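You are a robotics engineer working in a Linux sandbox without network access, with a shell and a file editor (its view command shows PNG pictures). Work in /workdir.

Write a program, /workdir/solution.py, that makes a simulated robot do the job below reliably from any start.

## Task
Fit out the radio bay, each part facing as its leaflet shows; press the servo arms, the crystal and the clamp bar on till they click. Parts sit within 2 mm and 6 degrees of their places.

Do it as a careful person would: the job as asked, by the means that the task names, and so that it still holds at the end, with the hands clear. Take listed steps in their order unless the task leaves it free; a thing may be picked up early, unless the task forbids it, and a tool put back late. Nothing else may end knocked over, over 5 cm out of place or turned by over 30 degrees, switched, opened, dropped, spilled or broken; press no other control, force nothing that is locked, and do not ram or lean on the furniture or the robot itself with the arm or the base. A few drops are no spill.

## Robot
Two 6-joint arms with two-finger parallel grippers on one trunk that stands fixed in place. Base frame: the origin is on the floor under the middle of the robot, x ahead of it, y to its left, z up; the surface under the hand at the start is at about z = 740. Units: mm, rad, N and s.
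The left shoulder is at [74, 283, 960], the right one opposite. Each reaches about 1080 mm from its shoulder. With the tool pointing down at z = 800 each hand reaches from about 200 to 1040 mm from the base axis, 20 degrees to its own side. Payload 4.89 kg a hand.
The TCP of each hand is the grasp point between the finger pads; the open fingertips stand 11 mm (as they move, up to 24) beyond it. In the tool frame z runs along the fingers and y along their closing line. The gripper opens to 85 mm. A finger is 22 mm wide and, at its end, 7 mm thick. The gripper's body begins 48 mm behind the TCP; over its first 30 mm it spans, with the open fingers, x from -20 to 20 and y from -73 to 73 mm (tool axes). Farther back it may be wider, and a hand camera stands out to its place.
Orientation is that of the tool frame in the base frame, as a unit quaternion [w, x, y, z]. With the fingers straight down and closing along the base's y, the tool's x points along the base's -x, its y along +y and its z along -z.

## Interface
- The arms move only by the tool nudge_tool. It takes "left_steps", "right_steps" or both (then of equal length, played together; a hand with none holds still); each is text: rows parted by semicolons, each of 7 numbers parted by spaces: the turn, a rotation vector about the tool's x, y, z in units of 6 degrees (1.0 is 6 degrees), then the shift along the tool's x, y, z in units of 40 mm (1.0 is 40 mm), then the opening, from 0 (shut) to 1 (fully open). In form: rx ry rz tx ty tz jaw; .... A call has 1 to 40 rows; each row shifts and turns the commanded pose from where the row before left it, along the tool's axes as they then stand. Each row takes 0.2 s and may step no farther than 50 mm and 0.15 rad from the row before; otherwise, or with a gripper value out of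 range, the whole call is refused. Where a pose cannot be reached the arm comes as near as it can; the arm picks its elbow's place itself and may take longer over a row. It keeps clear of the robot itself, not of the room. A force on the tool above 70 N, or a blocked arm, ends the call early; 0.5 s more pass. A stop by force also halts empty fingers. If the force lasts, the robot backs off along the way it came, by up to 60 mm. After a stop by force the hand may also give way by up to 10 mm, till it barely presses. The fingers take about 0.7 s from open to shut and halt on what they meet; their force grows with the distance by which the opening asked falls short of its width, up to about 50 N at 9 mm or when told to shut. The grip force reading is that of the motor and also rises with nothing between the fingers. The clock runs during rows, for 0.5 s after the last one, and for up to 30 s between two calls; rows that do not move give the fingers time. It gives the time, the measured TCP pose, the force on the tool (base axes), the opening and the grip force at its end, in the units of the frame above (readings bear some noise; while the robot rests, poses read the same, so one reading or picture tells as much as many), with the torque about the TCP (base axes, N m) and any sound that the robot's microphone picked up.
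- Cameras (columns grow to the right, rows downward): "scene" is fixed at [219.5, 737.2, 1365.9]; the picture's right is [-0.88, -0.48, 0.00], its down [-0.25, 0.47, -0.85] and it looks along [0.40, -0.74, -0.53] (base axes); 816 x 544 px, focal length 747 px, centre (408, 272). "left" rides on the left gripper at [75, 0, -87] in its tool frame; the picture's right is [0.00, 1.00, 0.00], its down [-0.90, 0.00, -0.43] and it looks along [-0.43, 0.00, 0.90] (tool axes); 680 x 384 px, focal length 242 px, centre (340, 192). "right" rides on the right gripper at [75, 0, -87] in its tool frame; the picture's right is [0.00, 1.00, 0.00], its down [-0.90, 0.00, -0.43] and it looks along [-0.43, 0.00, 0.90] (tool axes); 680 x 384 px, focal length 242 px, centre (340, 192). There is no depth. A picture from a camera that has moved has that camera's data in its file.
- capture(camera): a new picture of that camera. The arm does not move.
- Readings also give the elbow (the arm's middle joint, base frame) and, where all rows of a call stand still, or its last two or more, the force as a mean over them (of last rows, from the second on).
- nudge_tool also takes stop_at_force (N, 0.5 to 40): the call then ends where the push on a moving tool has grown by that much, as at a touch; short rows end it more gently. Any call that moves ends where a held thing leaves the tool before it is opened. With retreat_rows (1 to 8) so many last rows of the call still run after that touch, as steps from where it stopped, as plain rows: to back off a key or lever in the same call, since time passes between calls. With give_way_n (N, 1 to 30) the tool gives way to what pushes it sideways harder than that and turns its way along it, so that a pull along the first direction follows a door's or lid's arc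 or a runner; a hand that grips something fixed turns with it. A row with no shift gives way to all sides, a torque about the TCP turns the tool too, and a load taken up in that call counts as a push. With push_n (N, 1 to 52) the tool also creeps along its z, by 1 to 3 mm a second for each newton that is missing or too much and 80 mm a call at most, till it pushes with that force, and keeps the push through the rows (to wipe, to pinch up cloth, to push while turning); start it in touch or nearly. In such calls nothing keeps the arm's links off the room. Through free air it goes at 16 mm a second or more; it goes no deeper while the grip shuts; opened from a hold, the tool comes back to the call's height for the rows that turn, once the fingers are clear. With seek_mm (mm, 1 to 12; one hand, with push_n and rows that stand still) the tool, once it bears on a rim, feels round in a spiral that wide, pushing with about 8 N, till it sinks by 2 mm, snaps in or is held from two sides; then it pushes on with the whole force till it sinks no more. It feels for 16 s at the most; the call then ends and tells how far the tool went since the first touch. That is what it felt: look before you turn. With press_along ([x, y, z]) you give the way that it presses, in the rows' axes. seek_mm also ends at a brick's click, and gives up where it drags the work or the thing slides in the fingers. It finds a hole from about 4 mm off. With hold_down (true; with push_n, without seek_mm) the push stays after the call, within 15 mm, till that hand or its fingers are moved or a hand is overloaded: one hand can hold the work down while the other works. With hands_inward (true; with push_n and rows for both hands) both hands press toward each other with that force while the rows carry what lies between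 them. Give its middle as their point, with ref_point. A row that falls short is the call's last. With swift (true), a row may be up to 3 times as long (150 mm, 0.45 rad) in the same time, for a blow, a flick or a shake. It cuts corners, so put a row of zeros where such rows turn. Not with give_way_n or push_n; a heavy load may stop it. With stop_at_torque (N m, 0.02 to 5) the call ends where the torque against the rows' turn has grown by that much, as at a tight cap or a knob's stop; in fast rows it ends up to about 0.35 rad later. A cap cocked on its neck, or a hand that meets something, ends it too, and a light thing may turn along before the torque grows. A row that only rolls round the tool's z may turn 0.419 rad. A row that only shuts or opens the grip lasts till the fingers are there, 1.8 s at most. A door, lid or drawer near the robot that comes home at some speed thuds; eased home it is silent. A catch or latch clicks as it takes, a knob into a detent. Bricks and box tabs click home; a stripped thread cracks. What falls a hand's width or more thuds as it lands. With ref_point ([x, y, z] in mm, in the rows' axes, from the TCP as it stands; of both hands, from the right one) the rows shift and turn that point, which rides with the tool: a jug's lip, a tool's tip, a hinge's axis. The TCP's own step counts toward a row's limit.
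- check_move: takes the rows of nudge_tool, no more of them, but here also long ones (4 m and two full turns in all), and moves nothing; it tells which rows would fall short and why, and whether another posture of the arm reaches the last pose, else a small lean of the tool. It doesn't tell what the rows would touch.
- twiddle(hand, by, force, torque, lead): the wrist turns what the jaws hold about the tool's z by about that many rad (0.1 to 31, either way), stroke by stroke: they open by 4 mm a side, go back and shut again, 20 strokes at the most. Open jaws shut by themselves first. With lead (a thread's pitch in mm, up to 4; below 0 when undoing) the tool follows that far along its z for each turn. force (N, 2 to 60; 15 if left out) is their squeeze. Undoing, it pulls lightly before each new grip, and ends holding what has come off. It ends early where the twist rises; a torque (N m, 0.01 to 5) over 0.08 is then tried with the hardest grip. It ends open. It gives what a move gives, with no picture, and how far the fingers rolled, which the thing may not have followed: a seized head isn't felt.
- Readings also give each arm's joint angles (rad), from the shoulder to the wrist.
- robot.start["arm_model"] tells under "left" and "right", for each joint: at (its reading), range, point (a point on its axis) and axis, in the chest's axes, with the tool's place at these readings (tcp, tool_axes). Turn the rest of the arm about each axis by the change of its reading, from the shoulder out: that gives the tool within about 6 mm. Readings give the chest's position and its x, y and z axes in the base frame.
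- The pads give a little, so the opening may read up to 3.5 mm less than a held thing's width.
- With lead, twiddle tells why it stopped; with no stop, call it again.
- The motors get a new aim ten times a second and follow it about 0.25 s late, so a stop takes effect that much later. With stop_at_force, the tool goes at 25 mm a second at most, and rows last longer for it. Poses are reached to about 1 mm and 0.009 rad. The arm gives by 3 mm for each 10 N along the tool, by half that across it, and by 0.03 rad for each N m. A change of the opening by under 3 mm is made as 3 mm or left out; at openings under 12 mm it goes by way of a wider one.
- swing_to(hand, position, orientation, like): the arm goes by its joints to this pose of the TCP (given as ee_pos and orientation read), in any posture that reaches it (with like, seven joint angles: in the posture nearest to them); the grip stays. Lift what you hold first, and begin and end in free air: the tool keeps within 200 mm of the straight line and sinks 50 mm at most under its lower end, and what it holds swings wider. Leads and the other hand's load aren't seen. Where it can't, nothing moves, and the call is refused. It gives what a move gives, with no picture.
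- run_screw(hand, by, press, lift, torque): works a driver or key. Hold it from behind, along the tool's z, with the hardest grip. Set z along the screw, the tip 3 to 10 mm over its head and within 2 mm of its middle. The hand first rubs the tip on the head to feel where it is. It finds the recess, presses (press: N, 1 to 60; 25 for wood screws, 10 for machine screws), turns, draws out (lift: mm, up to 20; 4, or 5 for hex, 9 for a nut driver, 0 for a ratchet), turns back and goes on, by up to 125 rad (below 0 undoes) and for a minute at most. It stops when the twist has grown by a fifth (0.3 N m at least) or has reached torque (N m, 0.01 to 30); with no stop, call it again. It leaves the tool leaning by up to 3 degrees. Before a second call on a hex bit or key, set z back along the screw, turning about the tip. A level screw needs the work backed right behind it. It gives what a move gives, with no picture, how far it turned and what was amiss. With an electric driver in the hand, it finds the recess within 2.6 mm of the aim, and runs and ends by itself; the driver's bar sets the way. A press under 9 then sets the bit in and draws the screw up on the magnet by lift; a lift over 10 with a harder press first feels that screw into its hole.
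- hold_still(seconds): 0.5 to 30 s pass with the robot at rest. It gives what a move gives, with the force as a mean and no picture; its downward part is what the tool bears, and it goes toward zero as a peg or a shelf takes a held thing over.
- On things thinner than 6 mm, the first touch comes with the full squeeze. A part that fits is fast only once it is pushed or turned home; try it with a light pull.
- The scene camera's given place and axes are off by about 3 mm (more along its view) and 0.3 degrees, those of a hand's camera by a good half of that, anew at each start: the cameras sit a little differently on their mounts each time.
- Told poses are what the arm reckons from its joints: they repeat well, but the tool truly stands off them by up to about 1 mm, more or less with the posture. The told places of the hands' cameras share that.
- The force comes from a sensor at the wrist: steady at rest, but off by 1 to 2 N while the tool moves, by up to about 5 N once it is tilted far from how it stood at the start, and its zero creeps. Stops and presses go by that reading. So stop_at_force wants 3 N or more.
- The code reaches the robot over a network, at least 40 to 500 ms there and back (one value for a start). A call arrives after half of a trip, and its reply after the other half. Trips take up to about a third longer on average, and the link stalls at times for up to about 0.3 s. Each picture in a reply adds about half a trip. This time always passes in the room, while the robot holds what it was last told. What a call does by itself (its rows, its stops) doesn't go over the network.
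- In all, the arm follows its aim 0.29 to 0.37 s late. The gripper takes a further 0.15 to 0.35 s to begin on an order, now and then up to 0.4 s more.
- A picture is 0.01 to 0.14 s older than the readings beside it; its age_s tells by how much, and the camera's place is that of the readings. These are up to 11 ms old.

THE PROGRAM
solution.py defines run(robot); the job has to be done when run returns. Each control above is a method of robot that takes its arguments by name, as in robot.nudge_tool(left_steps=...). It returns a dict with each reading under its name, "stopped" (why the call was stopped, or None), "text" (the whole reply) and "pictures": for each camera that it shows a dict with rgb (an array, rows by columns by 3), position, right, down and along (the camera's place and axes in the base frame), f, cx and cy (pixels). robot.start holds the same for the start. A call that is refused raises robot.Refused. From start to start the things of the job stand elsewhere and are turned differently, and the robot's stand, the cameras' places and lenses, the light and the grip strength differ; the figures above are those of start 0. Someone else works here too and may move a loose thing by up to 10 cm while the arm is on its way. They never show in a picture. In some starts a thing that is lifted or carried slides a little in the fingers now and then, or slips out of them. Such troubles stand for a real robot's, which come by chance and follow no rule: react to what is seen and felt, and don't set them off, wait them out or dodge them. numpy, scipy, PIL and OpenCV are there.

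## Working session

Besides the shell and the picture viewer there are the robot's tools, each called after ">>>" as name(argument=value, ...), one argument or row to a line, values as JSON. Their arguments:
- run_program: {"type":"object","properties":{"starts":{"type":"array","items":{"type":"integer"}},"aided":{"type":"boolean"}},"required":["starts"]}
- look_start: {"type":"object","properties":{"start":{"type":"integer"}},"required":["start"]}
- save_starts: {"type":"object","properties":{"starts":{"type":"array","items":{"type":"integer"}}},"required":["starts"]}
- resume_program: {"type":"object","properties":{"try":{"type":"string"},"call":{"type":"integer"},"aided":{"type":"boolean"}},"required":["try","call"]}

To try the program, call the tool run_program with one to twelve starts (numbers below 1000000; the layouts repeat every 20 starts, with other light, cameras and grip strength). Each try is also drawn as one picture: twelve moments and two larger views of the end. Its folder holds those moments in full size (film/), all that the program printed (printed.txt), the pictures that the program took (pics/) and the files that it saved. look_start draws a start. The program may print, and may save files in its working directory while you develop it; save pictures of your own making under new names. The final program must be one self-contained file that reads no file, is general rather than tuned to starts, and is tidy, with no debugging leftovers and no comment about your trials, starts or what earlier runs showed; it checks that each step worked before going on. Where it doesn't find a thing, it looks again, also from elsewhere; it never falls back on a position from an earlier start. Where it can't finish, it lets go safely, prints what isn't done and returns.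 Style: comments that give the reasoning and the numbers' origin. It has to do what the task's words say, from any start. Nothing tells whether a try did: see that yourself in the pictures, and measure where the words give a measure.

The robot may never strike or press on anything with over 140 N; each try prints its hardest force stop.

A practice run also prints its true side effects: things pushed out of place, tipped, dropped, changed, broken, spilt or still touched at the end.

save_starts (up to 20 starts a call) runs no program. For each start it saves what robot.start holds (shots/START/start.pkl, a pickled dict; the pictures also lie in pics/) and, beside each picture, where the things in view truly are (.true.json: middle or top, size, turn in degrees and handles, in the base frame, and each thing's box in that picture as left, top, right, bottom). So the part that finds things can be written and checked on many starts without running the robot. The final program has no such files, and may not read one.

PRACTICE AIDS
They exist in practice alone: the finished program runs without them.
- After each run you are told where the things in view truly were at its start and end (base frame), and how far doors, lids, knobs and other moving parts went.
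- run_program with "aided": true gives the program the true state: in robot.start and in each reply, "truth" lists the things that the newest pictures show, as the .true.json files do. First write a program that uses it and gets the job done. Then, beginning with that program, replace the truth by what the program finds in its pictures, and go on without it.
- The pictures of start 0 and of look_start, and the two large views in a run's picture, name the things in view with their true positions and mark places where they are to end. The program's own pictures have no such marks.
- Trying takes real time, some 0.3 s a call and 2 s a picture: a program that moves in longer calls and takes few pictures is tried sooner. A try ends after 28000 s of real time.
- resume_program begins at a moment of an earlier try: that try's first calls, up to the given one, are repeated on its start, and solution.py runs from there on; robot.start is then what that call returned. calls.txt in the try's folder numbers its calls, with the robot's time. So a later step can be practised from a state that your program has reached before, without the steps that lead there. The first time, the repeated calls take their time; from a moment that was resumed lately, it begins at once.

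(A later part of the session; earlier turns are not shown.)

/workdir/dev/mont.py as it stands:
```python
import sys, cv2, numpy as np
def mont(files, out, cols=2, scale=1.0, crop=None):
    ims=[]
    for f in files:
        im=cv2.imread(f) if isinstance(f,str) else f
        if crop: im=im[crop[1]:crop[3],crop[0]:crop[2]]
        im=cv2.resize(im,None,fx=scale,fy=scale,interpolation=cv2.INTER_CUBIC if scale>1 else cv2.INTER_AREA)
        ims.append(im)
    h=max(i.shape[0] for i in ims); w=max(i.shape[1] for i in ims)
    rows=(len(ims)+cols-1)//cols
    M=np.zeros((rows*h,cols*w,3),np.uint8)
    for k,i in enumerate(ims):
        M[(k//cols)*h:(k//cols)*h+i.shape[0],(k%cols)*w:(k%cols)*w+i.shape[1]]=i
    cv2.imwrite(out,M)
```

```bash
cd /workdir && cat dev/show.py dev/lib.py dev/pics.py dev/drop.py dev/sub.py; ls runs/023_start241 runs/023_start241/film
```

```text
exec(open('/workdir/dev/lib.py').read())
r=Run(sys.argv[1]); r.show(int(sys.argv[2]),int(sys.argv[3]),sys.argv[4] if len(sys.argv)>4 else None)
import sys,pickle,glob,json,time; sys.path.insert(0,'/workdir/dev')
for _f in sorted(glob.glob('/workdir/src/[0-9]*.py')): exec(compile(open(_f).read(),_f,'exec'))
from mont import mont
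np.set_printoptions(precision=2,suppress=True,linewidth=170)
class FakeRobot:
    def __init__(s,k): s.start=pickle.load(open('/workdir/shots/%d/start.pkl'%k,'rb'))
def wire(im,v,shape,T,scale,col=(0,255,0)):
    px=v.project(apply(T,shape.edges[:,:3]))
    for p in px: cv2.circle(im,tuple(((p+.5)*scale).astype(int)),1,col,-1)
SURV=sorted(glob.glob('/workdir/runs/009_*')+glob.glob('/workdir/runs/010_*'))
def bgr(rgb): return np.ascontiguousarray(rgb[:,:,::-1])
def mkview(side,o,c,white=None,mount=MOUNT):
    pic=c['pictures'][side]
    tool=camera_pose(pic)@inv(MOUNT); tool[:3,3]=o[side+'_ee_pos']
    v=View(pic,tool@mount,table_colour(pic['rgb']) if white is None else white,tool,o[side+'_finger_gap']); v.rgb=pic['rgb']; v.truth=c.get('truth')
    return v
NAMES={'radio bay':BAY,'standard servo':SERVO,'radio receiver':RECEIVER,'receiver pack':PACK,'servo arm':ARM,'receiver crystal':CRYSTAL,'clamp bar':BAR,'small parts board':BOARD}
def true_pose(t):
    c=t['centre']; n=t['name']
    if n=='receiver crystal' and t['tilt']>45:
        return shift(*c[:2],c[2]+.5)@turn(z=t['yaw'])@turn(y=-t['tilt'])@shift(z=-11.5)
    z={'servo arm':759.9,'clamp bar':758.1}.get(n,740) if t['foot_top_z'][0]<765 else t['foot_top_z'][0]
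    return shift(c[0],c[1],z)@turn(z=t['yaw'])
def true_things(truth): return [(t['name'],NAMES[t['name']],true_pose(t)) for t in truth if t['name'] in NAMES]
def overlay(v,things,scale=5,pad=12,edges=True,box_=None,reach=2,others=[]):
    im=cv2.resize(np.ascontiguousarray(v.rgb[:,:,::-1]),None,fx=scale,fy=scale,interpolation=cv2.INTER_CUBIC)
    allp=[]
    for i,(sh,T) in enumerate(things):
        pts,ww_,px,n,a,b=outline(v,sh,T,things[:i]+things[i+1:]+others); allp.append(px)
        if not len(px): continue
        m,w=find_edges(v,px,n,a,b,reach)
        for p,q,ww in zip(px,px+m[:,None]*n,w):
            cv2.circle(im,tuple(((p+.5)*scale).astype(int)),1,(0,255,0),-1)
            if edges and ww>.3: cv2.circle(im,tuple(((q+.5)*scale).astype(int)),1,(255,0,255),-1)
    allp=np.vstack(allp)
    if box_ is None:
        if not len(allp): return im[:10,:10]
        lo=np.maximum(allp.min(0)-pad,0); hi=allp.max(0)+pad
    else: lo,hi=np.array(box_[:2]),np.array(box_[2:])
    lo=(lo*scale).astype(int); hi=(hi*scale).astype(int)
    return im[lo[1]:hi[1],lo[0]:hi[0]]
TN={'bay':'radio bay','board':'small parts board','tray':'green scrap tray','servo':'standard servo','receiver':'radio receiver','pack':'receiver pack','crystal':'receiver crystal','arm':'servo arm','bar':'clamp bar'}
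def load_survey(tag,calib=True):
    d=[x for x in SURV if x[-3:]==tag][0]
    st,log=pickle.load(open(d+'/log.pkl','rb'))
    white={s:table_colour(c['pictures'][s]['rgb']) for n,s,o,c in log if n=='A'}
    mount={}
    for n,s,o,c in log:
        if n=='A':
            v=mkview(s,o,c,white[s]); pose,sh=fit([v],v.fingers[0],v.tool,[1.5,1.5,1.5,.01,.01,.01]); mount[s]=inv(pose)@v.pose if calib else MOUNT
            load_survey.cal[s]=(twist(inv(v.tool)@pose)[:3],sh)
    V=[mkview(s,o,c,white[s],mount[s]) for n,s,o,c in log]
    TR=list({(t['name'],tuple(t['centre'])):t for t in st['truth']+[t for l in log[:6] for t in l[3]['truth']]}.values())
    return V,TR,log
load_survey.cal={}
class Run:
    def __init__(s,tag):
        s.dir=sorted(glob.glob("/workdir/runs/*%s/log.pkl"%tag))[-1][:-8]
        s.start,s.log=pickle.load(open(s.dir+'/log.pkl','rb')); s.notes=open(s.dir+'/notes.txt').read().split('\n'); s.cal={}
    def reading(s,i):
        while s.log[i][0]=='capture': i-=1
        return s.log[i][2]
    def pic(s,i):
        side=s.log[i][1]['camera']; p=dict(s.log[i][2]['pictures'][side]); p['rgb']=cv2.imdecode(p['rgb'],1); return side,p
    def raw(s,i,white=None,mount=MOUNT):
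        side,p=s.pic(i); return mkview(side,s.reading(i),dict(pictures={side:p},truth=s.log[i][2].get('truth')),white,mount)
    def view(s,i):
        side=s.log[i][1]['camera']
        if side not in s.cal:
            ids=[k for k,l in enumerate(s.log) if l[0]=='capture' and l[1]['camera']==side][:3]
            w=s.raw(ids[0]).white; h=Hand.__new__(Hand); h.calibrate([s.raw(k,w) for k in ids]); s.cal[side]=(w,h.mount)
        return s.raw(i,*s.cal[side])
    def tool(s,i,side):
        h=Hand.__new__(Hand); h.side=side; h.clicked=False; h.read(s.reading(i)); return h
    def show(s,a,b,name=None):
        for i in range(a,min(b,len(s.log))):
            n,kw,r=s.log[i]
            if n=='capture':
                side=kw['camera']; h=s.tool(i,side); out='%d look %s'%(i,side[0])
                ts=[t for t in r.get('truth') or [] if (name or 'zzz') in t['name']]
                if ts:
                    t=min(ts,key=lambda t:np.linalg.norm(t['centre']-h.pose[:3,3])); out+=' true %s yaw %s tilt %s intool %s'%(t['centre'],t['yaw'],t['tilt'],apply(inv(h.pose),t['centre']))
            else:
                side='left' if 'left_steps' in kw else 'right'; h=s.tool(i,side)
                out='%d %s rows %d %s -> %s F %s gap %.1f %s'%(i,side[0],len(kw[side+'_steps'].split(';')),{k[:8]:v for k,v in kw.items() if 'steps' not in k and k!='press_along'},h.pose[:3,3],h.force,h.gap,(r['stopped'] or '')[14:110])
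            print(out)
            for l in s.notes:
                if l.startswith('#%d '%i): print('      ',l[:170])
    def crop(s,i,box=(230,110,450,330),scale=2):
        im=bgr(s.pic(i)[1]['rgb'])[box[1]:box[3],box[0]:box[2]]; im=cv2.resize(im,None,fx=scale,fy=scale,interpolation=cv2.INTER_CUBIC)
        cv2.putText(im,str(i),(3,14),0,.5,(0,255,0),1); return im
TRUE_NAME={'servo':'standard servo','receiver':'radio receiver','pack':'receiver pack','crystal':'receiver crystal','servo arm':'servo arm','clamp bar':'clamp bar'}
def snap_job(r,i):
    """the job as it stood at picture i, and the view"""
    if not hasattr(r,'S'): r.S=pickle.load(open(r.dir+'/snap.pkl','rb'))
    s=r.S[i]; G=globals(); j=Job.__new__(Job); j.places=leaflet_steps(); j.bay=s['bay']
    for p,f in zip(j.places,s['found']): p.found=f
    j.fixtures=[(G[n],p) for n,p in s['fixtures']]; j.fences=[(TRUNK,np.eye(4))]; j.loose=[Part(G[n if n!='kind' else 'arm'],p.copy()) for n,p in s['loose']]
    j.part=None if s['part'] is None else j.loose[s['part']]; j.held=s['held']; j.gripped=s.get('gripped'); j.hands=[]; j.snap=s
    return j,r.raw(i,s['white'],s['mount'])
def true_near(r,i,name,at):
    ts=[t for t in r.log[i][2].get('truth') or [] if t['name']==TRUE_NAME.get(name,name)]
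    return min(ts,key=lambda t:np.linalg.norm(t['centre']-at)) if ts else None
def note(*a): pass
exec(open('/workdir/dev/lib.py').read())
ims=[]; full=False
for a in sys.argv[1:]:
    if a=='full': full=True
    elif a.startswith('s'): r=Run(a)
    else:
        i=int(a)
        while r.log[i][0]!='capture': i-=1
        ims.append(r.crop(i,(0,0,680,384),1) if full else r.crop(i,(255,130,425,300),2))
mont(ims,'dev/m1.png',2 if full else 4)


# ---- development only: drops
DROP_KINDS = {'servo': 1}
TODO = range(10)
_travel = Job.travel
DICE = []; DROPPED = []
def travel(job, hand, goal):
    place = next((p for p in job.places if p.found is None), None)
    if not DICE: DICE.append(np.random.default_rng(int(abs(hand.robot.start["left_ee_pos"][0]) * 10)))
    if job.part and job.move.final and DROPPED.count(place) < DROP_KINDS.get(place.kind.name, 0):
        DROPPED.append(place); go = hand.go
        def broken(poses, **kw):
            n = max(1, min(len(poses), int(round(DICE[0].uniform(0.25, 1.05) * len(poses)))))
            hand.follow(poses[:n]); hand.grip(hand.gap + 8); note("DROP", place.kind.name, hand.pose[:3, 3]); hand.grip(0)
            raise Mishap("dropped on purpose")
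        hand.go = broken
        try: return _travel(job, hand, goal)
        finally: del hand.go
    return _travel(job, hand, goal)
Job.travel = travel
ATTEMPTS = 8
_work = Job.work
def work(job):
    job.todo = [job.places[k] for k in TODO]
    job.places = everything = job.todo + [p for p in job.places if p not in job.todo]
    while True:
        _work_from(job)
        failed = next((p for p in job.places if p.found is None), None)
        if failed not in job.todo: break
        print("GAVE UP", failed.kind.name)
        job.places = [p for p in job.places if p is not failed and p.host is not failed]
    job.places = job.todo
def _work_from(job):
    fresh = False
    for place in job.places:
        if place.found is not None or place not in job.todo: continue
        job.target, job.failed = None, []
        for hand in job.hands: hand.clicked = False
        for attempt in range(ATTEMPTS):
            try:
                if not fresh:
                    job.survey(STATIONS + (MORE_STATIONS if attempt - DROPPED.count(place) > 0 else []))
                    note("survey", [(p.kind.name, p.pose[:3, 3].round().tolist(), upward(p.pose).tolist()) for p in job.loose])
                fresh = True
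                job.fill(place)
            except Mishap as mishap:
                (note if "purpose" in str(mishap) else print)("Trouble with a %s: %s." % (place.kind.name, mishap))
                job.recover(place); fresh = False
            if place.found is not None: break
        else: return
Job.work = work
def sub(f,a,b):
    f='/workdir/src/'+[x for x in __import__('os').listdir('/workdir/src') if x.startswith(str(f))][0]
    s=open(f).read(); assert s.count(a)==1,(f,s.count(a),a); open(f,'w').write(s.replace(a,b))
def swap(f,a,b,new):
    f='/workdir/src/'+[x for x in __import__('os').listdir('/workdir/src') if x.startswith(str(f))][0]
    s=open(f).read(); i=s.index(a); j=s.index(b,i+1) if b else len(s); open(f,'w').write(s[:i]+new+s[j:])
runs/023_start241:
calls.txt
film
film.png
log.pkl
notes.txt
pics
printed.txt
snap.pkl
solution.py

runs/023_start241/film:
00_0s.png
01_76s.png
02_181s.png
03_326s.png
04_539s.png
05_878s.png
06_1219s.png
07_1609s.png
08_1988s.png
09_2445s.png
10_3005s.png
11_3550s.png
```

```bash
cd /workdir && cat runs/023_start241/notes.txt | grep -v " trial " | grep -v propped | cut -c1-260 | sed -n 65,260p
```

```text
#244 648s survey [[clamp bar [509.00 -151.00 758.00] [0.00 0.00 1.00]] [pack [529.00 -216.00 740.00] [0.00 0.00 1.00]] [receiver [381.00 -162.00 740.00] [0.00 0.00 1.00]] [servo [633.00 -317.00 767.00] [0.00 1.00 0.00]] [crystal [618.00 113.00 744.00] [-1.00 -
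#244 648s plan servo right False 32.00 [ 633.12 -316.85  766.9 ] [-0.37  0.6  -0.71] [400. 180. 740.]
#244 648s SLOW 81.59
#247 686s sight servo [0.34 0.51 0.51 0.00] [ -2.37   0.    43.6    0.   176.01   0.  ]
#247 686s plan servo right False 32.00 [ 654.19 -355.09  766.9 ] [ 0.33 -0.62 -0.71] [400. 180. 740.]
#250 698s sight servo [0.55 0.54 0.57 0.00] [  -0.65   18.1    24.85    1.54  126.58 -126.58]
#250 698s plan servo right False 65.80 [ 643.11 -332.83  785.  ] [ 0.63  0.32 -0.71] [422.5 180.  750.1]
#253 716s sight servo [0.38 0.30 0.46 0.00] [  -5.91   22.88   18.1   -10.4   122.2  -122.2 ]
#253 716s plan servo right False 32.00 [ 648.07 -355.94  766.9 ] [ 0.21 -0.68 -0.71] [400. 180. 740.]
#256 734s sight servo [0.48 0.56 0.56 0.00] [   0.81   -0.     43.8     0.   -171.38   -0.  ]
#256 734s PRINT Trouble with a servo: the servo doesn't stay put.
#293 798s survey [[clamp bar [509.00 -150.00 758.00] [0.00 0.00 1.00]] [pack [529.00 -216.00 740.00] [0.00 0.00 1.00]] [receiver [381.00 -162.00 740.00] [0.00 0.00 1.00]] [servo [645.00 -336.00 785.00] [-0.00 -0.00 -1.00]] [crystal [618.00 113.00 744.00] [-1.0
#293 798s plan servo right False 65.80 [ 644.73 -335.61  785.  ] [ 0.61  0.35 -0.71] [422.5 180.  750.1]
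#293 798s SLOW 75.22
#294 832s detour 0.10
#296 838s sight servo [0.40 0.33 0.51 0.00] [  -6.86   19.94   18.1   -12.48  121.08 -121.08]
#296 838s plan servo right False 32.00 [ 648.76 -356.31  766.9 ] [ 0.22 -0.67 -0.71] [400. 180. 740.]
#299 856s sight servo [0.47 0.55 0.60 0.00] [   0.4    -0.     43.87    0.   -172.61   -0.  ]
#299 856s plan servo right False 32.00 [ 634.67 -314.76  766.9 ] [-0. -0. -1.] [390.28 200.29 766.9 ]
#302 870s sight servo [0.57 0.45 0.58 0.00] [  -1.09   18.1    25.      2.16 -126.29  126.29]
#302 870s plan servo right False 65.80 [ 644.49 -337.78  785.  ] [ 0.63  0.33 -0.71] [422.5 180.  750.1]
#304 878s sight servo [0.41 0.36 0.52 0.00] [  4.76 -18.4   18.1  -89.78  -7.39   7.39]
#304 878s PRINT Trouble with a servo: the servo doesn't stay put.
#341 947s survey [[clamp bar [510.00 -150.00 758.00] [0.00 0.00 1.00]] [pack [529.00 -216.00 740.00] [0.00 0.00 1.00]] [receiver [381.00 -162.00 740.00] [0.00 0.00 1.00]] [servo [645.00 -336.00 785.00] [-0.00 -0.00 -1.00]] [crystal [618.00 113.00 744.00] [-1.0
#341 947s plan servo right False 65.80 [ 645.45 -336.03  785.  ] [ 0.61  0.36 -0.71] [422.5 180.  750.1]
#341 947s SLOW 116.14
#342 980s detour 0.10
#344 987s sight servo [0.39 0.34 0.52 0.00] [  -7.46   19.19   18.1   -13.42  120.56 -120.56]
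#344 987s plan servo right False 32.00 [ 648.87 -356.33  766.9 ] [ 0.22 -0.67 -0.71] [400. 180. 740.]
#347 1005s sight servo [0.50 0.56 0.57 0.00] [  -1.92   18.1    23.82    8.44 -123.22  123.22]
#347 1005s plan servo right False 65.80 [ 643.3 -333.1  785. ] [ 0.64  0.31 -0.71] [422.5 180.  750.1]
#350 1022s sight servo [0.41 0.34 0.46 0.00] [  -5.85   22.74   18.1    -9.76  122.53 -122.53]
#350 1022s plan servo right False 32.00 [ 647.98 -356.11  766.9 ] [ 0.2  -0.68 -0.71] [400. 180. 740.]
#353 1040s sight servo [0.47 0.55 0.56 0.00] [  -1.98   18.1    23.55    9.27 -122.79  122.79]
#353 1040s PRINT Trouble with a servo: the servo doesn't stay put.
#390 1104s survey [[clamp bar [509.00 -150.00 758.00] [0.00 0.00 1.00]] [pack [529.00 -216.00 740.00] [0.00 0.00 1.00]] [receiver [381.00 -162.00 740.00] [0.00 0.00 1.00]] [servo [645.00 -336.00 785.00] [-0.00 -0.00 -1.00]] [crystal [618.00 113.00 744.00] [-1.
#390 1104s plan servo right False 65.80 [ 644.85 -335.88  785.  ] [ 0.61  0.35 -0.71] [422.5 180.  750.1]
#390 1104s SLOW 76.00
#391 1138s detour 0.10
#393 1144s sight servo [0.42 0.33 0.48 0.00] [  -7.     20.13   18.1   -12.04  121.32 -121.32]
#393 1144s plan servo right False 32.00 [ 648.81 -356.82  766.9 ] [ 0.22 -0.67 -0.71] [400. 180. 740.]
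#396 1163s sight servo [0.49 0.56 0.57 0.00] [  -2.19   18.1    24.24    8.03 -123.43  123.43]
#396 1163s plan servo right False 65.80 [ 643.18 -333.15  785.  ] [ 0.64  0.31 -0.71] [422.5 180.  750.1]
#399 1180s sight servo [0.39 0.32 0.52 0.00] [  -4.92   22.87   18.1    -7.57  123.66 -123.66]
#399 1180s plan servo right False 32.00 [ 648.78 -355.86  766.9 ] [ 0.23 -0.67 -0.71] [400. 180. 740.]
#402 1199s sight servo [0.52 0.54 0.58 0.00] [  -2.24   18.1    23.17    8.06 -123.41  123.41]
#402 1199s PRINT Trouble with a servo: the servo doesn't stay put.
#439 1264s survey [[clamp bar [509.00 -150.00 758.00] [0.00 0.00 1.00]] [pack [529.00 -216.00 740.00] [0.00 0.00 1.00]] [receiver [381.00 -162.00 740.00] [0.00 0.00 1.00]] [servo [633.00 -317.00 767.00] [0.00 1.00 0.00]] [crystal [618.00 113.00 744.00] [-1.00 
#439 1264s plan servo right False 32.00 [ 633.19 -317.17  766.9 ] [-0.33  0.52 -0.79] [400. 180. 740.]
#439 1264s SLOW 83.16
#442 1300s sight servo [0.32 0.50 0.51 0.00] [ -3.4    0.    43.23  -0.   174.72   0.  ]
#442 1300s plan servo right False 32.00 [ 653.79 -355.32  766.9 ] [ 0.33 -0.63 -0.71] [400. 180. 740.]
#445 1313s sight servo [0.54 0.54 0.58 0.00] [  -0.99   18.1    24.57    1.38  126.65 -126.65]
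#445 1313s plan servo right False 65.80 [ 643.29 -333.09  785.  ] [ 0.63  0.31 -0.71] [422.5 180.  750.1]
#448 1331s sight servo [0.41 0.34 0.49 0.00] [  -4.9    22.9    18.1    -7.63  123.63 -123.63]
#448 1331s plan servo right False 32.00 [ 649.06 -355.78  766.9 ] [ 0.23 -0.67 -0.71] [400. 180. 740.]
#451 1349s sight servo [0.50 0.62 0.57 0.00] [   0.05   -0.     42.97    0.   -173.43   -0.  ]
#451 1349s PRINT Trouble with a servo: the servo doesn't stay put.
#488 1414s survey [[clamp bar [509.00 -150.00 758.00] [0.00 0.00 1.00]] [pack [529.00 -216.00 740.00] [0.00 0.00 1.00]] [receiver [381.00 -162.00 740.00] [0.00 0.00 1.00]] [servo [636.00 -320.00 767.00] [-0.00 -1.00 -0.00]] [crystal [619.00 113.00 744.00] [-1.
#488 1414s plan servo right False 32.00 [ 636.37 -319.73  766.9 ] [ 0.  0. -1.] [389.98 200.14 766.9 ]
#488 1414s SLOW 78.05
#491 1451s sight servo [0.49 0.60 0.61 0.00] [ -0.59   0.    35.67   0.   179.     0.  ]
#491 1451s plan servo right False 32.00 [ 652.78 -351.41  766.9 ] [ 0.33 -0.63 -0.71] [400. 180. 740.]
#493 1462s sight servo [0.31 0.44 0.49 0.00] [ -0.65 -18.1   17.83 -90.    -0.38  -0.38]
#493 1462s plan servo right False 65.80 [ 643.99 -335.89  785.  ] [ 0.62  0.33 -0.71] [422.5 180.  750.1]
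#495 1472s sight servo [0.43 0.38 0.50 0.00] [  -5.53   20.03   18.1   -10.56  122.11 -122.11]
#495 1472s plan servo right False 32.00 [ 648.49 -356.17  766.9 ] [ 0.22 -0.67 -0.71] [400. 180. 740.]
#498 1489s sight servo [0.48 0.55 0.58 0.00] [  -2.08   18.1    23.53    8.82 -123.02  123.02]
#498 1489s PRINT Trouble with a servo: the servo doesn't stay put.
#498 1489s PRINT GAVE UP servo
#511 1515s survey [[clamp bar [511.00 -150.00 758.00] [0.00 0.00 1.00]] [pack [530.00 -217.00 740.00] [0.00 0.00 1.00]] [receiver [381.00 -162.00 740.00] [0.00 0.00 1.00]] [crystal [619.00 113.00 744.00] [-1.00 -0.00 -0.00]] [servo arm [462.00 80.00 746.00] [-
#511 1515s plan servo arm left False 21.40 [461.76  80.05 745.7 ] [-0.69 -0.16 -0.71] [455.44 160.   756.9 ]
#513 1526s sight servo arm [0.64 0.32 0.33 0.00] [-0.   -1.01 -0.1   3.27 -0.    0.  ]
#515 1533s sight servo arm [0.54 0.25 0.31 0.04] [-0.   -3.18 -0.24  1.1  -0.    0.  ]
#523 1559s plan servo arm right True 23.40 [446.32 160.   740.  ] [-0. -0. -1.] [0. 0. 0.]
#526 1568s sight servo arm [0.09 0.06 0.33 0.00] [-26.01 -21.09   0.    -0.    -0.    89.96]
#526 1568s plan servo arm right True 23.40 [467.41 133.99 740.  ] [ 0.  0. -1.] [0. 0. 0.]
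#528 1574s sight servo arm [0.58 0.53 0.83 0.00] [  0.23  -0.91   9.4  178.6  -22.39   0.  ]
#528 1574s plan servo arm left False 23.40 [467.18 134.9  749.4 ] [-0.18 -0.69 -0.71] [460.   155.44 756.9 ]
#531 1585s sight servo arm [0.77 0.72] [-0.46 -0.51 -0.    0.    0.   -0.06]
#533 1591s sight servo arm [0.80 0.74] [-0.03 -0.33 -0.    0.    0.   -0.1 ]
#541 1615s plan servo arm right True 23.40 [460.   146.32 740.  ] [ 0. -0. -1.] [0. 0. 0.]
#544 1625s sight servo arm [0.32 0.24 0.82 0.00] [ 1.38 16.15  5.7   2.11 89.98 -2.11]
#544 1625s plan servo arm left False 21.40 [458.62 130.17 745.7 ] [-0.03 -0.71 -0.71] [464.56 160.   756.9 ]
#547 1635s sight servo arm [0.71 0.37 0.65 0.00] [-0.   -0.26 -0.53  0.86 -0.    0.  ]
#549 1642s sight servo arm [0.71 0.38 0.64 0.09] [ 0.    1.01  0.09 -0.42 -0.   -0.  ]
#557 1667s plan servo arm right True 23.40 [473.68 160.   740.  ] [ 0.  0. -1.] [0. 0. 0.]
#560 1678s sight servo arm [0.13 0.11 0.75 0.00] [-16.92   9.05   5.7  -83.71  58.66  83.71]
#560 1678s plan servo arm left False 21.40 [464.63 143.08 745.7 ] [-0.24  0.66 -0.71] [464.56 160.   756.9 ]
#563 1688s sight servo arm [0.75 0.46 0.69 0.00] [ 0.   -1.01 -0.49  2.3  -0.    0.  ]
#565 1694s sight servo arm [0.78 0.46] [ 0.    0.82 -0.11 -0.43 -0.    0.  ]
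#568 1701s PRINT Trouble with a servo arm: the left hand was stopped: stopped in row 4 (left hand): the held thing left the tool; the commanded pose is now the measured one.
#607 1765s survey [[clamp bar [509.00 -150.00 758.00] [0.00 0.00 1.00]] [pack [529.00 -216.00 740.00] [0.00 0.00 1.00]] [receiver [381.00 -162.00 740.00] [0.00 0.00 1.00]] [crystal [619.00 113.00 744.00] [-1.00 -0.00 -0.00]] [servo arm [544.00 -20.00 757.00] [
#607 1765s plan servo arm right False 0.00 [544.35 -19.62 757.05] [ 0. -0. -1.] [34.47 28.93  0.  ]
#609 1782s sight servo arm [0.85 0.79] [ 0.11 -0.56 -0.   -0.    0.    0.1 ]
#611 1786s sight servo arm [0.86 0.80] [ 0.12 -0.17 -0.   -0.    0.   -0.14]
#616 1797s plan servo arm left False 23.40 [578.     8.42 757.05] [ 0.7   0.1  -0.71] [483.22 163.22 756.9 ]
#619 1805s sight servo arm [0.17 0.12 0.33 0.00] [  1.66  19.14  11.35 -68.4  -69.84 -68.4 ]
#619 1805s PRINT Trouble with a servo arm: there is no way to take the servo arm.
#656 1870s survey [[clamp bar [511.00 -149.00 758.00] [0.00 0.00 1.00]] [pack [529.00 -216.00 740.00] [0.00 0.00 1.00]] [receiver [381.00 -162.00 740.00] [0.00 0.00 1.00]] [crystal [618.00 113.00 744.00] [-1.00 -0.00 -0.00]] [servo arm [529.00 0.00 753.00] [-1
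#656 1870s plan servo arm left False 0.00 [528.68   0.25 753.35] [ 0.  0. -1.] [-65.78  23.94   0.  ]
#659 1891s sight servo arm [0.67 0.35 0.62 0.00] [-0.   -0.2   0.02  3.02  0.    0.  ]
#661 1895s sight servo arm [0.68 0.38 0.61 0.34] [-0.    0.01  0.16  0.74  0.    0.  ]
#666 1911s plan servo arm left False 16.40 [464.56  23.2  753.35] [-0.61  0.36 -0.71] [376.78   3.22 756.9 ]
#668 1915s sight servo arm [0.70 0.34 0.62 0.00] [  0.   -11.8    3.62 -14.68  -0.     0.  ]
#668 1915s plan servo arm left False 21.40 [476.56  20.31 753.35] [-0.68  0.19 -0.71] [376.78   3.22 756.9 ]
#670 1919s sight servo arm [0.65 0.31 0.59 0.00] [ 0.    1.83  0.39  0.51 -0.    0.  ]
#672 1926s sight servo arm [0.69 0.35 0.62 0.56] [ 0.   -0.65 -0.2   0.16 -0.   -0.  ]
#673 1932s PRINT Trouble with a servo arm: the left hand was stopped: stopped in row 2 (left hand): the force on the tool changed by as much as was asked; the commanded pose now lies on the row's line, as far along as the tool got.
#711 1994s survey [[clamp bar [497.00 -128.00 758.00] [0.00 0.00 1.00]] [pack [529.00 -216.00 740.00] [0.00 0.00 1.00]] [receiver [381.00 -162.00 740.00] [0.00 0.00 1.00]] [crystal [618.00 113.00 744.00] [-1.00 -0.00 -0.00]] [servo arm [500.00 8.00 757.00] [-0
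#711 1994s plan servo arm left False 23.40 [499.75   7.94 757.05] [-0.  0. -1.] [560.  220.  749.4]
#714 2023s sight servo arm [0.88 0.80] [-0.13  0.36 -0.   -0.   -0.   -0.24]
#716 2026s sight servo arm [0.88 0.82] [-0.15 -0.11 -0.   -0.   -0.    0.03]
#717 2030s PRINT Trouble with a servo arm: the left hand was stopped: stopped in row 3 (left hand): the force on the tool changed by as much as was asked; the commanded pose now lies on the row's line, as far along as the tool got.
#755 2094s survey [[clamp bar [497.00 -128.00 758.00] [0.00 0.00 1.00]] [pack [529.00 -216.00 740.00] [0.00 0.00 1.00]] [receiver [381.00 -162.00 740.00] [0.00 0.00 1.00]] [crystal [618.00 113.00 744.00] [-1.00 -0.00 -0.00]] [servo arm [467.00 139.00 746.00] [
#755 2094s plan servo arm left False 21.40 [467.35 138.98 745.7 ] [-0.2   0.68 -0.71] [464.56 180.   756.9 ]
#758 2111s sight servo arm [0.82 0.48] [ 0.   -0.57  0.05 -3.14  0.   -0.  ]
#760 2117s sight servo arm [0.85 0.48] [ 0.   -0.    0.14 -0.48  0.   -0.  ]
#768 2140s plan servo arm right True 23.40 [473.68 180.   740.  ] [ 0.  0. -1.] [0. 0. 0.]
#771 2149s sight servo arm [0.10 0.09 0.79 0.00] [  24.17  -21.94    9.4  -120.87  133.38   -0.  ]
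#771 2149s plan servo arm left False 23.40 [451.74 155.83 749.4 ] [-0.07 -0.7  -0.71] [463.22 176.78 756.9 ]
#774 2159s sight servo arm [0.76 0.70 0.70 0.00] [-1.15  0.03 -0.    0.   -0.   -2.64]
#776 2166s sight servo arm [0.78 0.71] [ 0.37 -0.55 -0.   -0.    0.    2.36]
#784 2190s plan servo arm right True 23.40 [469.67 170.33 740.  ] [-0.  0. -1.] [0. 0. 0.]
#787 2199s sight servo arm [0.18 0.27 0.69 0.00] [ 3.45 19.68  5.7  -7.2  89.79  7.2 ]
#787 2199s plan servo arm right False 21.40 [481.15 153.97 745.7 ] [ 0.5  -0.36 -0.79] [483.22 183.22 756.9 ]
#789 2204s sight servo arm [0.70 0.37 0.65 0.00] [-0.    0.38 -0.08  1.1   0.    0.  ]
#791 2210s sight servo arm [0.70 0.38 0.32 0.11] [ 0.    0.01 -0.09  0.09  0.    0.  ]
#799 2236s plan servo arm left True 23.40 [489.67 189.67 740.  ] [-0. -0. -1.] [0. 0. 0.]
#802 2244s sight servo arm [0.14 0.10 0.79 0.00] [-14.94   3.31   5.7  -84.51  57.98  84.51]
#802 2244s plan servo arm right False 21.40 [497.89 176.77 745.7 ] [ 0.56 -0.25 -0.79] [483.22 183.22 756.9 ]
#805 2254s sight servo arm [0.85 0.55] [ 0.   -2.45  0.9   2.36  0.    0.  ]
#807 2259s sight servo arm [0.81 0.51] [-0.    1.17  0.07  0.56  0.    0.  ]
#815 2282s plan servo arm left True 23.40 [489.67 189.67 740.  ] [-0. -0. -1.] [0. 0. 0.]
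#818 2290s sight servo arm [0.06 0.00 0.00 0.00] [ 0.04 -0.19  0.    0.    0.    0.01]
#818 2290s PRINT Trouble with a servo arm: the servo arm isn't where it was.
#855 2350s survey [[clamp bar [496.00 -128.00 758.00] [0.00 0.00 1.00]] [pack [529.00 -216.00 740.00] [0.00 0.00 1.00]] [receiver [381.00 -162.00 740.00] [0.00 0.00 1.00]] [crystal [618.00 113.00 744.00] [-1.00 -0.00 -0.00]] [servo arm [500.00 8.00 757.00] [-0
#855 2350s plan servo arm left False 0.00 [500.     7.92 757.05] [ 0.  0. -1.] [53.62 45.    0.  ]
#858 2374s sight servo arm [0.85 0.81] [ 0.31  0.07 -0.   -0.   -0.   -0.14]
#860 2377s sight servo arm [0.86 0.81] [-0.    0.2  -0.   -0.   -0.   -0.15]
#865 2390s plan servo arm left False 23.40 [553.23  53.16 757.05] [-0.66 -0.26 -0.71] [480.   184.56 756.9 ]
#867 2396s sight servo arm [0.12 0.06 0.09 0.00] [17.11 -7.61 -0.   -0.   -0.   -1.1 ]
#867 2396s PRINT Trouble with a servo arm: the servo arm isn't where it was.
#904 2461s survey [[clamp bar [497.00 -128.00 758.00] [0.00 0.00 1.00]] [pack [529.00 -216.00 740.00] [0.00 0.00 1.00]] [receiver [381.00 -162.00 740.00] [0.00 0.00 1.00]] [crystal [619.00 113.00 744.00] [-1.00 -0.00 -0.00]] [servo arm [477.00 20.00 753.00] [-
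#904 2461s plan servo arm left False 0.00 [476.85  20.34 753.35] [-0.  0. -1.] [-65.78  23.94   0.  ]
#907 2486s sight servo arm [0.79 0.39] [ 0.   -0.41  0.29  1.25 -0.   -0.  ]
#909 2489s sight servo arm [0.76 0.37] [-0.    0.08 -0.01  0.13  0.    0.  ]
#914 2501s plan servo arm left False 21.40 [414.25  43.91 753.35] [-0.67  0.23 -0.71] [384.56 160.   756.9 ]
#916 2508s sight servo arm [0.71 0.35 0.66 0.00] [  0.    -5.59   1.42 -13.76  -0.     0.  ]
#916 2508s plan servo arm left False 21.40 [420.01  43.47 753.35] [-0.7   0.06 -0.71] [384.56 160.   756.9 ]
#918 2512s sight servo arm [0.67 0.32 0.61 0.00] [ 0.    2.26  0.14  0.31 -0.   -0.  ]
#920 2519s sight servo arm [0.73 0.34 0.66 0.59] [-0.   -2.07 -0.08  0.3  -0.    0.  ]
#921 2525s PRINT Trouble with a servo arm: the left hand was stopped: stopped in row 2 (left hand): the force on the tool changed by as much as was asked; the commanded pose now lies on the row's line, as far along as the tool got.
#959 2587s survey [[clamp bar [472.00 -98.00 758.00] [0.00 0.00 1.00]] [pack [529.00 -216.00 740.00] [0.00 0.00 1.00]] [receiver [381.00 -162.00 740.00] [0.00 0.00 1.00]] [crystal [619.00 113.00 744.00] [-1.00 -0.00 -0.00]] [servo arm [448.00 37.00 757.00] [-0
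#959 2587s plan servo arm left False 0.00 [448.2   37.19 757.05] [ 0.  0. -1.] [35.   60.62  0.  ]
#962 2617s sight servo arm [0.87 0.79] [-0.08  0.31 -0.   -0.   -0.   -0.05]
#964 2621s sight servo arm [0.88 0.81] [ 0.04  0.03 -0.   -0.   -0.   -0.01]
#969 2634s plan servo arm left False 23.40 [483.23  97.11 757.05] [-0.6  -0.38 -0.71] [520.   195.44 756.9 ]
#971 2641s sight servo arm [0.11 0.05 0.09 0.00] [-5.05 -9.72  0.    0.   -0.    7.43]
#971 2641s PRINT Trouble with a servo arm: the servo arm isn't where it was.
#971 2641s PRINT GAVE UP servo arm
#984 2667s survey [[clamp bar [473.00 -97.00 758.00] [0.00 0.00 1.00]] [pack [529.00 -217.00 740.00] [0.00 0.00 1.00]] [receiver [381.00 -162.00 740.00] [0.00 0.00 1.00]] [crystal [619.00 113.00 744.00] [-1.00 -0.00 -0.00]] [servo arm [420.00 43.00 753.00] [-1
#984 2667s plan servo arm left False 0.00 [420.24  43.17 753.35] [ 0.  0. -1.] [23.49  8.55  0.  ]
#987 2680s sight servo arm [0.80 0.40] [-0.    0.27  0.19 -5.13 -0.   -0.  ]
#989 2683s sight servo arm [0.81 0.41] [-0.    0.05  0.02 -0.26 -0.   -0.  ]
#994 2694s plan servo arm left False 21.40 [443.15  52.08 753.35] [-0.7   0.06 -0.71] [403.22 203.22 756.9 ]
#996 2697s sight servo arm [0.38 0.41 0.82 0.00] [ -3.7   -6.9  -13.53 -28.67  86.65 -28.67]
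#996 2697s plan servo arm left False 23.40 [448.96  38.05 757.05] [-0.6  -0.38 -0.71] [403.22 196.78 756.9 ]
#998 2705s sight servo arm [0.83 0.77] [ 0.45  0.81 -0.   -0.   -0.    0.45]
#1000 2710s sight servo arm [0.84 0.77] [-0.32  0.36 -0.   -0.    0.   -0.22]
#1001 2713s PRINT Trouble with a servo arm: the left hand was stopped: stopped in row 4 (left hand): the force on the tool changed by as much as was asked; the commanded pose now lies on the row's line, as far along as the tool got.
#1039 2778s survey [[clamp bar [472.00 -98.00 758.00] [0.00 0.00 1.00]] [pack [529.00 -216.00 740.00] [0.00 0.00 1.00]] [receiver [381.00 -162.00 740.00] [0.00 0.00 1.00]] [crystal [618.00 113.00 744.00] [-1.00 -0.00 -0.00]] [servo arm [449.00 38.00 757.00] [-
#1039 2778s plan servo arm left False 23.40 [448.62  37.66 757.05] [-0.  0. -1.] [400.  200.  749.4]
#1042 2798s sight servo arm [0.87 0.82] [ 0.31  0.46 -0.   -0.    0.    0.47]
#1044 2802s sight servo arm [0.87 0.82] [-0.    0.11 -0.   -0.    0.   -0.07]
#1045 2805s PRINT Trouble with a servo arm: the left hand was stopped: stopped in row 4 (left hand): the force on the tool changed by as much as was asked; the commanded pose now lies on the row's line, as far along as the tool got.
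#1083 2867s survey [[clamp bar [473.00 -98.00 758.00] [0.00 0.00 1.00]] [pack [529.00 -216.00 740.00] [0.00 0.00 1.00]] [receiver [381.00 -162.00 740.00] [0.00 0.00 1.00]] [crystal [618.00 113.00 744.00] [-1.00 -0.00 -0.00]] [servo arm [449.00 38.00 757.00] [-
#1083 2867s plan servo arm left False 23.40 [448.5   37.65 757.05] [-0.29 -0.18 -0.94] [400.  200.  749.4]
#1086 2888s sight servo arm [0.86 0.82] [ 0.32  0.05 -0.   -0.    0.    0.27]
#1088 2892s sight servo arm [0.89 0.82] [-0.15  0.07 -0.   -0.   -0.   -0.06]
#1089 2895s PRINT Trouble with a servo arm: the left hand was stopped: stopped in row 4 (left hand): the force on the tool changed by as much as was asked; the commanded pose now lies on the row's line, as far along as the tool got.
#1127 2959s survey [[clamp bar [473.00 -98.00 758.00] [0.00 0.00 1.00]] [pack [529.00 -216.00 740.00] [0.00 0.00 1.00]] [receiver [381.00 -162.00 740.00] [0.00 0.00 1.00]] [crystal [618.00 113.00 744.00] [-1.00 -0.00 -0.00]] [servo arm [449.00 38.00 757.00] [-
#1127 2959s plan servo arm left False 23.40 [448.59  37.63 757.05] [ 0.29  0.18 -0.94] [400.  200.  749.4]
#1130 2978s sight servo arm [0.81 0.75] [ 0.21  0.72 -0.   -0.    0.    0.34]
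#1132 2982s sight servo arm [0.81 0.76] [-0.03  0.19 -0.   -0.    0.   -0.02]
#1133 2985s PRINT Trouble with a servo arm: the left hand was stopped: stopped in row 4 (left hand): the force on the tool changed by as much as was asked; the commanded pose now lies on the row's line, as far along as the tool got.
#1171 3047s survey [[clamp bar [473.00 -98.00 758.00] [0.00 0.00 1.00]] [pack [529.00 -216.00 740.00] [0.00 0.00 1.00]] [receiver [381.00 -162.00 740.00] [0.00 0.00 1.00]] [crystal [618.00 113.00 744.00] [-1.00 -0.00 -0.00]] [servo arm [449.00 38.00 757.00] [-
#1171 3047s plan servo arm left False 0.00 [448.53  37.7  757.05] [ 0.  0. -1.] [-12.16  68.94   0.  ]
#1174 3066s sight servo arm [0.87 0.81] [-0.23  0.53 -0.   -0.   -0.   -0.18]
#1176 3070s sight servo arm [0.87 0.81] [ 0.17 -0.02 -0.   -0.   -0.    0.3 ]
#1181 3082s plan servo arm left False 23.40 [437.43 104.41 757.05] [-0.6  -0.38 -0.71] [403.22 196.78 756.9 ]
#1183 3089s sight servo arm [0.07 0.01 0.23 0.00] [ -18.59   15.36   17.05 -138.73  114.68    0.  ]
#1183 3089s PRINT Trouble with a servo arm: the servo arm isn't where it was.
#1220 3153s survey [[clamp bar [468.00 -75.00 758.00] [0.00 0.00 1.00]] [pack [529.00 -216.00 740.00] [0.00 0.00 1.00]] [receiver [381.00 -162.00 740.00] [0.00 0.00 1.00]] [crystal [618.00 113.00 744.00] [-1.00 -0.00 -0.00]] [servo arm [445.00 60.00 757.00] [-
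#1220 3153s plan servo arm left False 23.40 [444.92  60.01 757.05] [-0.61 -0.36 -0.71] [380.   195.44 756.9 ]
#1223 3178s sight servo arm [0.84 0.78] [-0.22 -0.12 -0.   -0.   -0.   -0.08]
```

View /workdir/runs/023_start241/film.png

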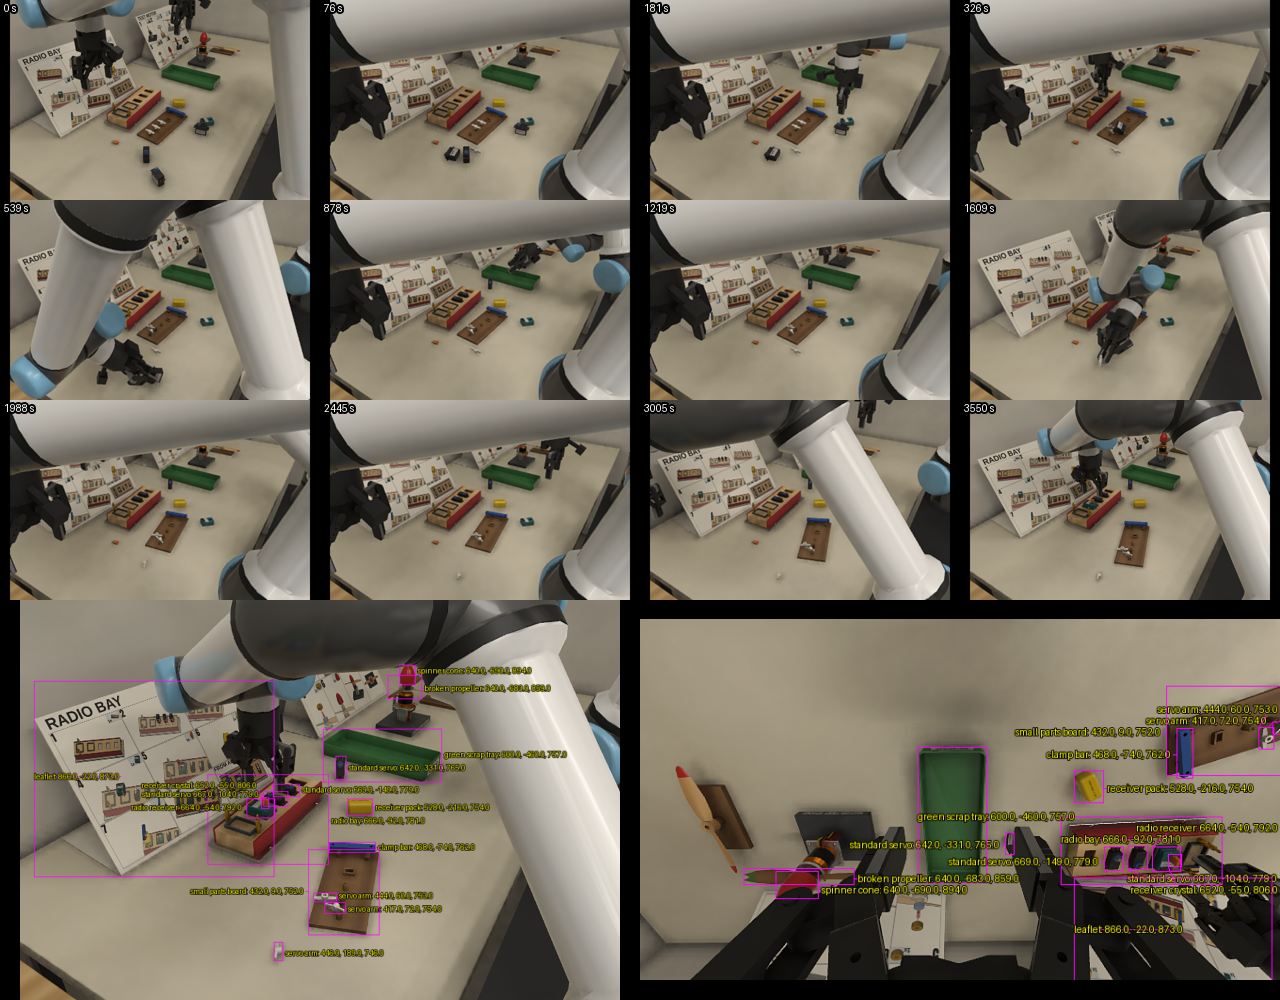

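```bash
cd /workdir && export OMP_NUM_THREADS=1 OPENBLAS_NUM_THREADS=1 && python dev/show.py start241 245 258 servo | grep -v "trial\|propped" | cut -c1-200; python dev/show.py start241 657 675 arm | grep -v "trial\|propped"| cut -c1-220;  python dev/show.py start241 712 719 arm | grep -v "trial\|propped"| cut -c1-220; python dev/pics.py start241 247 250 659 661 668 672 714 716 1042 1044 1086 1088
```

```text
245 l rows 12 {} -> [ 450.2  451.  1049.5] F [ 0.1  0.  -0.3] gap 85.1 
246 r rows 17 {} -> [ 699.6 -421.6  857.2] F [-1.5 -1.5  0.7] gap 32.0 
247 look r true [642.0, -331.0, 765.0] yaw -153.0 tilt 74 intool [ 10.91  -0.98 141.09]
       #247 686s sight servo [0.34 0.51 0.51 0.00] [ -2.37   0.    43.6    0.   176.01   0.  ]
       #247 686s plan servo right False 32.00 [ 654.19 -355.09  766.9 ] [ 0.33 -0.62 -0.71] [400. 180. 740.]
248 r rows 40 {} -> [ 596.9 -246.   857.4] F [ 0.5 -0.9  0.1] gap 32.0 
249 r rows 1 {} -> [ 596.9 -246.   857.4] F [ 0.4 -0.6  0.1] gap 32.0 
250 look r true [642.0, -331.0, 765.0] yaw -153.0 tilt 74 intool [  2.62   0.28 133.38]
       #250 698s sight servo [0.55 0.54 0.57 0.00] [  -0.65   18.1    24.85    1.54  126.58 -126.58]
       #250 698s plan servo right False 65.80 [ 643.11 -332.83  785.  ] [ 0.63  0.32 -0.71] [422.5 180.  750.1]
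251 r rows 40 {} -> [ 573.3 -323.4  863.7] F [ 0.1  0.2 -0.5] gap 66.0 
252 r rows 26 {} -> [ 555.6 -376.7  854. ] F [ 0.3 -0.3  0.3] gap 66.0 
253 look r true [642.0, -331.0, 765.0] yaw -153.0 tilt 74 intool [  6.81  -2.13 132.  ]
       #253 716s sight servo [0.38 0.30 0.46 0.00] [  -5.91   22.88   18.1   -10.4   122.2  -122.2 ]
       #253 716s plan servo right False 32.00 [ 648.07 -355.94  766.9 ] [ 0.21 -0.68 -0.71] [400. 180. 740.]
254 r rows 40 {} -> [ 594.3 -281.7  866.3] F [ 0.2 -0.6 -0.4] gap 32.0 
255 r rows 22 {} -> [ 612.2 -237.6  858. ] F [ 0.1 -0.5 -0.4] gap 32.0 
256 look r true [669.0, -149.0, 779.0] yaw 93.0 tilt 0 intool [-104.27  -79.96    7.24]
       #256 734s sight servo [0.48 0.56 0.56 0.00] [   0.81   -0.     43.8     0.   -171.38   -0.  ]
       #256 734s PRINT Trouble with a servo: the servo doesn't stay put.
257 r rows 17 {} -> [ 470.3 -169.7  985. ] F [-0.5 -1.1 -0.8] gap 84.8 
657 r rows 14 {} -> [ 450.7 -449.9 1049.4] F [-1.1 -0.9 -0.3] gap 85.1 
658 l rows 17 {} -> [530.8   4.6 859.5] F [-0.3  0.7  0.5] gap 0.0 
659 look l true [530.0, 4.0, 754.0] yaw -26.0 tilt 90 intool [  0.71   0.25 105.5 ]
       #659 1891s sight servo arm [0.67 0.35 0.62 0.00] [-0.   -0.2   0.02  3.02  0.    0.  ]
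660 l rows 4 {'stop_at_': 8} -> [531.3   4.1 818. ] F [0.6 0.5 0.8] gap 0.0 
661 look l true [530.0, 4.0, 754.0] yaw -26.0 tilt 90 intool [ 0.75  0.82 64.  ]
       #661 1895s sight servo arm [0.68 0.38 0.61 0.34] [-0.    0.01  0.16  0.74  0.    0.  ]
662 l rows 3 {'stop_at_': 6} -> [532.2   4.4 790.3] F [-0.6 -0.3  1.3] gap 0.0 
663 l rows 4 {'stop_at_': 4} -> [532.8   4.1 783.4] F [-0.4  0.5  0.9] gap 0.0  4 (left hand): the force on the tool changed by as much as was asked; the commanded pose now li
664 l rows 18 {'push_n': 7} -> [467.8  27.2 782.7] F [ 5.  -3.   6.2] gap 0.0 
665 l rows 3 {} -> [465.7  27.6 790.7] F [0.2 0.8 0.4] gap 0.0 
666 l rows 4 {} -> [465.4  27.5 859.7] F [-0.2  0.7  0.6] gap 0.0 
       #666 1911s plan servo arm left False 16.40 [464.56  23.2  753.35] [-0.61  0.36 -0.71] [376.78   3.22 756.9 ]
667 l rows 14 {} -> [550.6 -22.2 859.1] F [-0.7  2.5  0.6] gap 15.8 
668 look l true [500.0, 8.0, 753.0] yaw 111.0 tilt 180 intool [-33.29   0.56 116.71]
       #668 1915s sight servo arm [0.70 0.34 0.62 0.00] [  0.   -11.8    3.62 -14.68  -0.     0.  ]
       #668 1915s plan servo arm left False 21.40 [476.56  20.31 753.35] [-0.68  0.19 -0.71] [376.78   3.22 756.9 ]
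669 l rows 4 {} -> [571.2  -1.5 858.9] F [-2.5  2.5  1.4] gap 22.1 
670 look l true [500.0, 8.0, 753.0] yaw 111.0 tilt 180 intool [-24.67 -10.89 125.09]
       #670 1919s sight servo arm [0.65 0.31 0.59 0.00] [ 0.    1.83  0.39  0.51 -0.    0.  ]
671 l rows 5 {'stop_at_': 8} -> [509.3  16.1 796.4] F [-1.   2.   2.4] gap 22.1 
672 look l true [500.0, 8.0, 753.0] yaw 111.0 tilt 180 intool [-25.85 -10.3   35.52]
       #672 1926s sight servo arm [0.69 0.35 0.62 0.56] [ 0.   -0.65 -0.2   0.16 -0.   -0.  ]
673 l rows 4 {'stop_at_': 6} -> [494.6  20.3 780.4] F [-1.8  2.5  1. ] gap 22.1  2 (left hand): the force on the tool changed by as much as was asked; the commanded pose now li
       #673 1932s PRINT Trouble with a servo arm: the left hand was stopped: stopped in row 2 (left hand): the force on the tool changed by as much as was asked; the commanded p
674 l rows 5 {} -> [569.3  -1.4 858.8] F [-1.9  2.5  0.6] gap 22.1 
712 r rows 14 {} -> [ 450.4 -450.1 1048.2] F [-1.  -0.8 -0.7] gap 85.1 
713 l rows 32 {} -> [499.2   8.3 860.2] F [-0.3  0.7  0.7] gap 23.1 
714 look l true [499.0, 8.0, 753.0] yaw 111.0 tilt 180 intool [ -0.68  -0.08 107.2 ]
       #714 2023s sight servo arm [0.88 0.80] [-0.13  0.36 -0.   -0.   -0.   -0.24]
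715 l rows 4 {'stop_at_': 8} -> [499.5   8.6 808.4] F [-0.3  0.3  0.9] gap 23.1 
716 look l true [499.0, 8.0, 753.0] yaw 111.0 tilt 180 intool [-0.88  0.23 55.4 ]
       #716 2026s sight servo arm [0.88 0.82] [-0.15 -0.11 -0.   -0.   -0.    0.03]
717 l rows 4 {'stop_at_': 6} -> [500.1   8.3 779.1] F [0.3 0.1 2.3] gap 23.1  3 (left hand): the force on the tool changed by as much as was asked; the commanded pose now li
       #717 2030s PRINT Trouble with a servo arm: the left hand was stopped: stopped in row 3 (left hand): the force on the tool changed by as much as was asked; the commanded p
718 l rows 5 {} -> [500.2   8.1 860.3] F [0.  0.6 1.2] gap 23.1 
```

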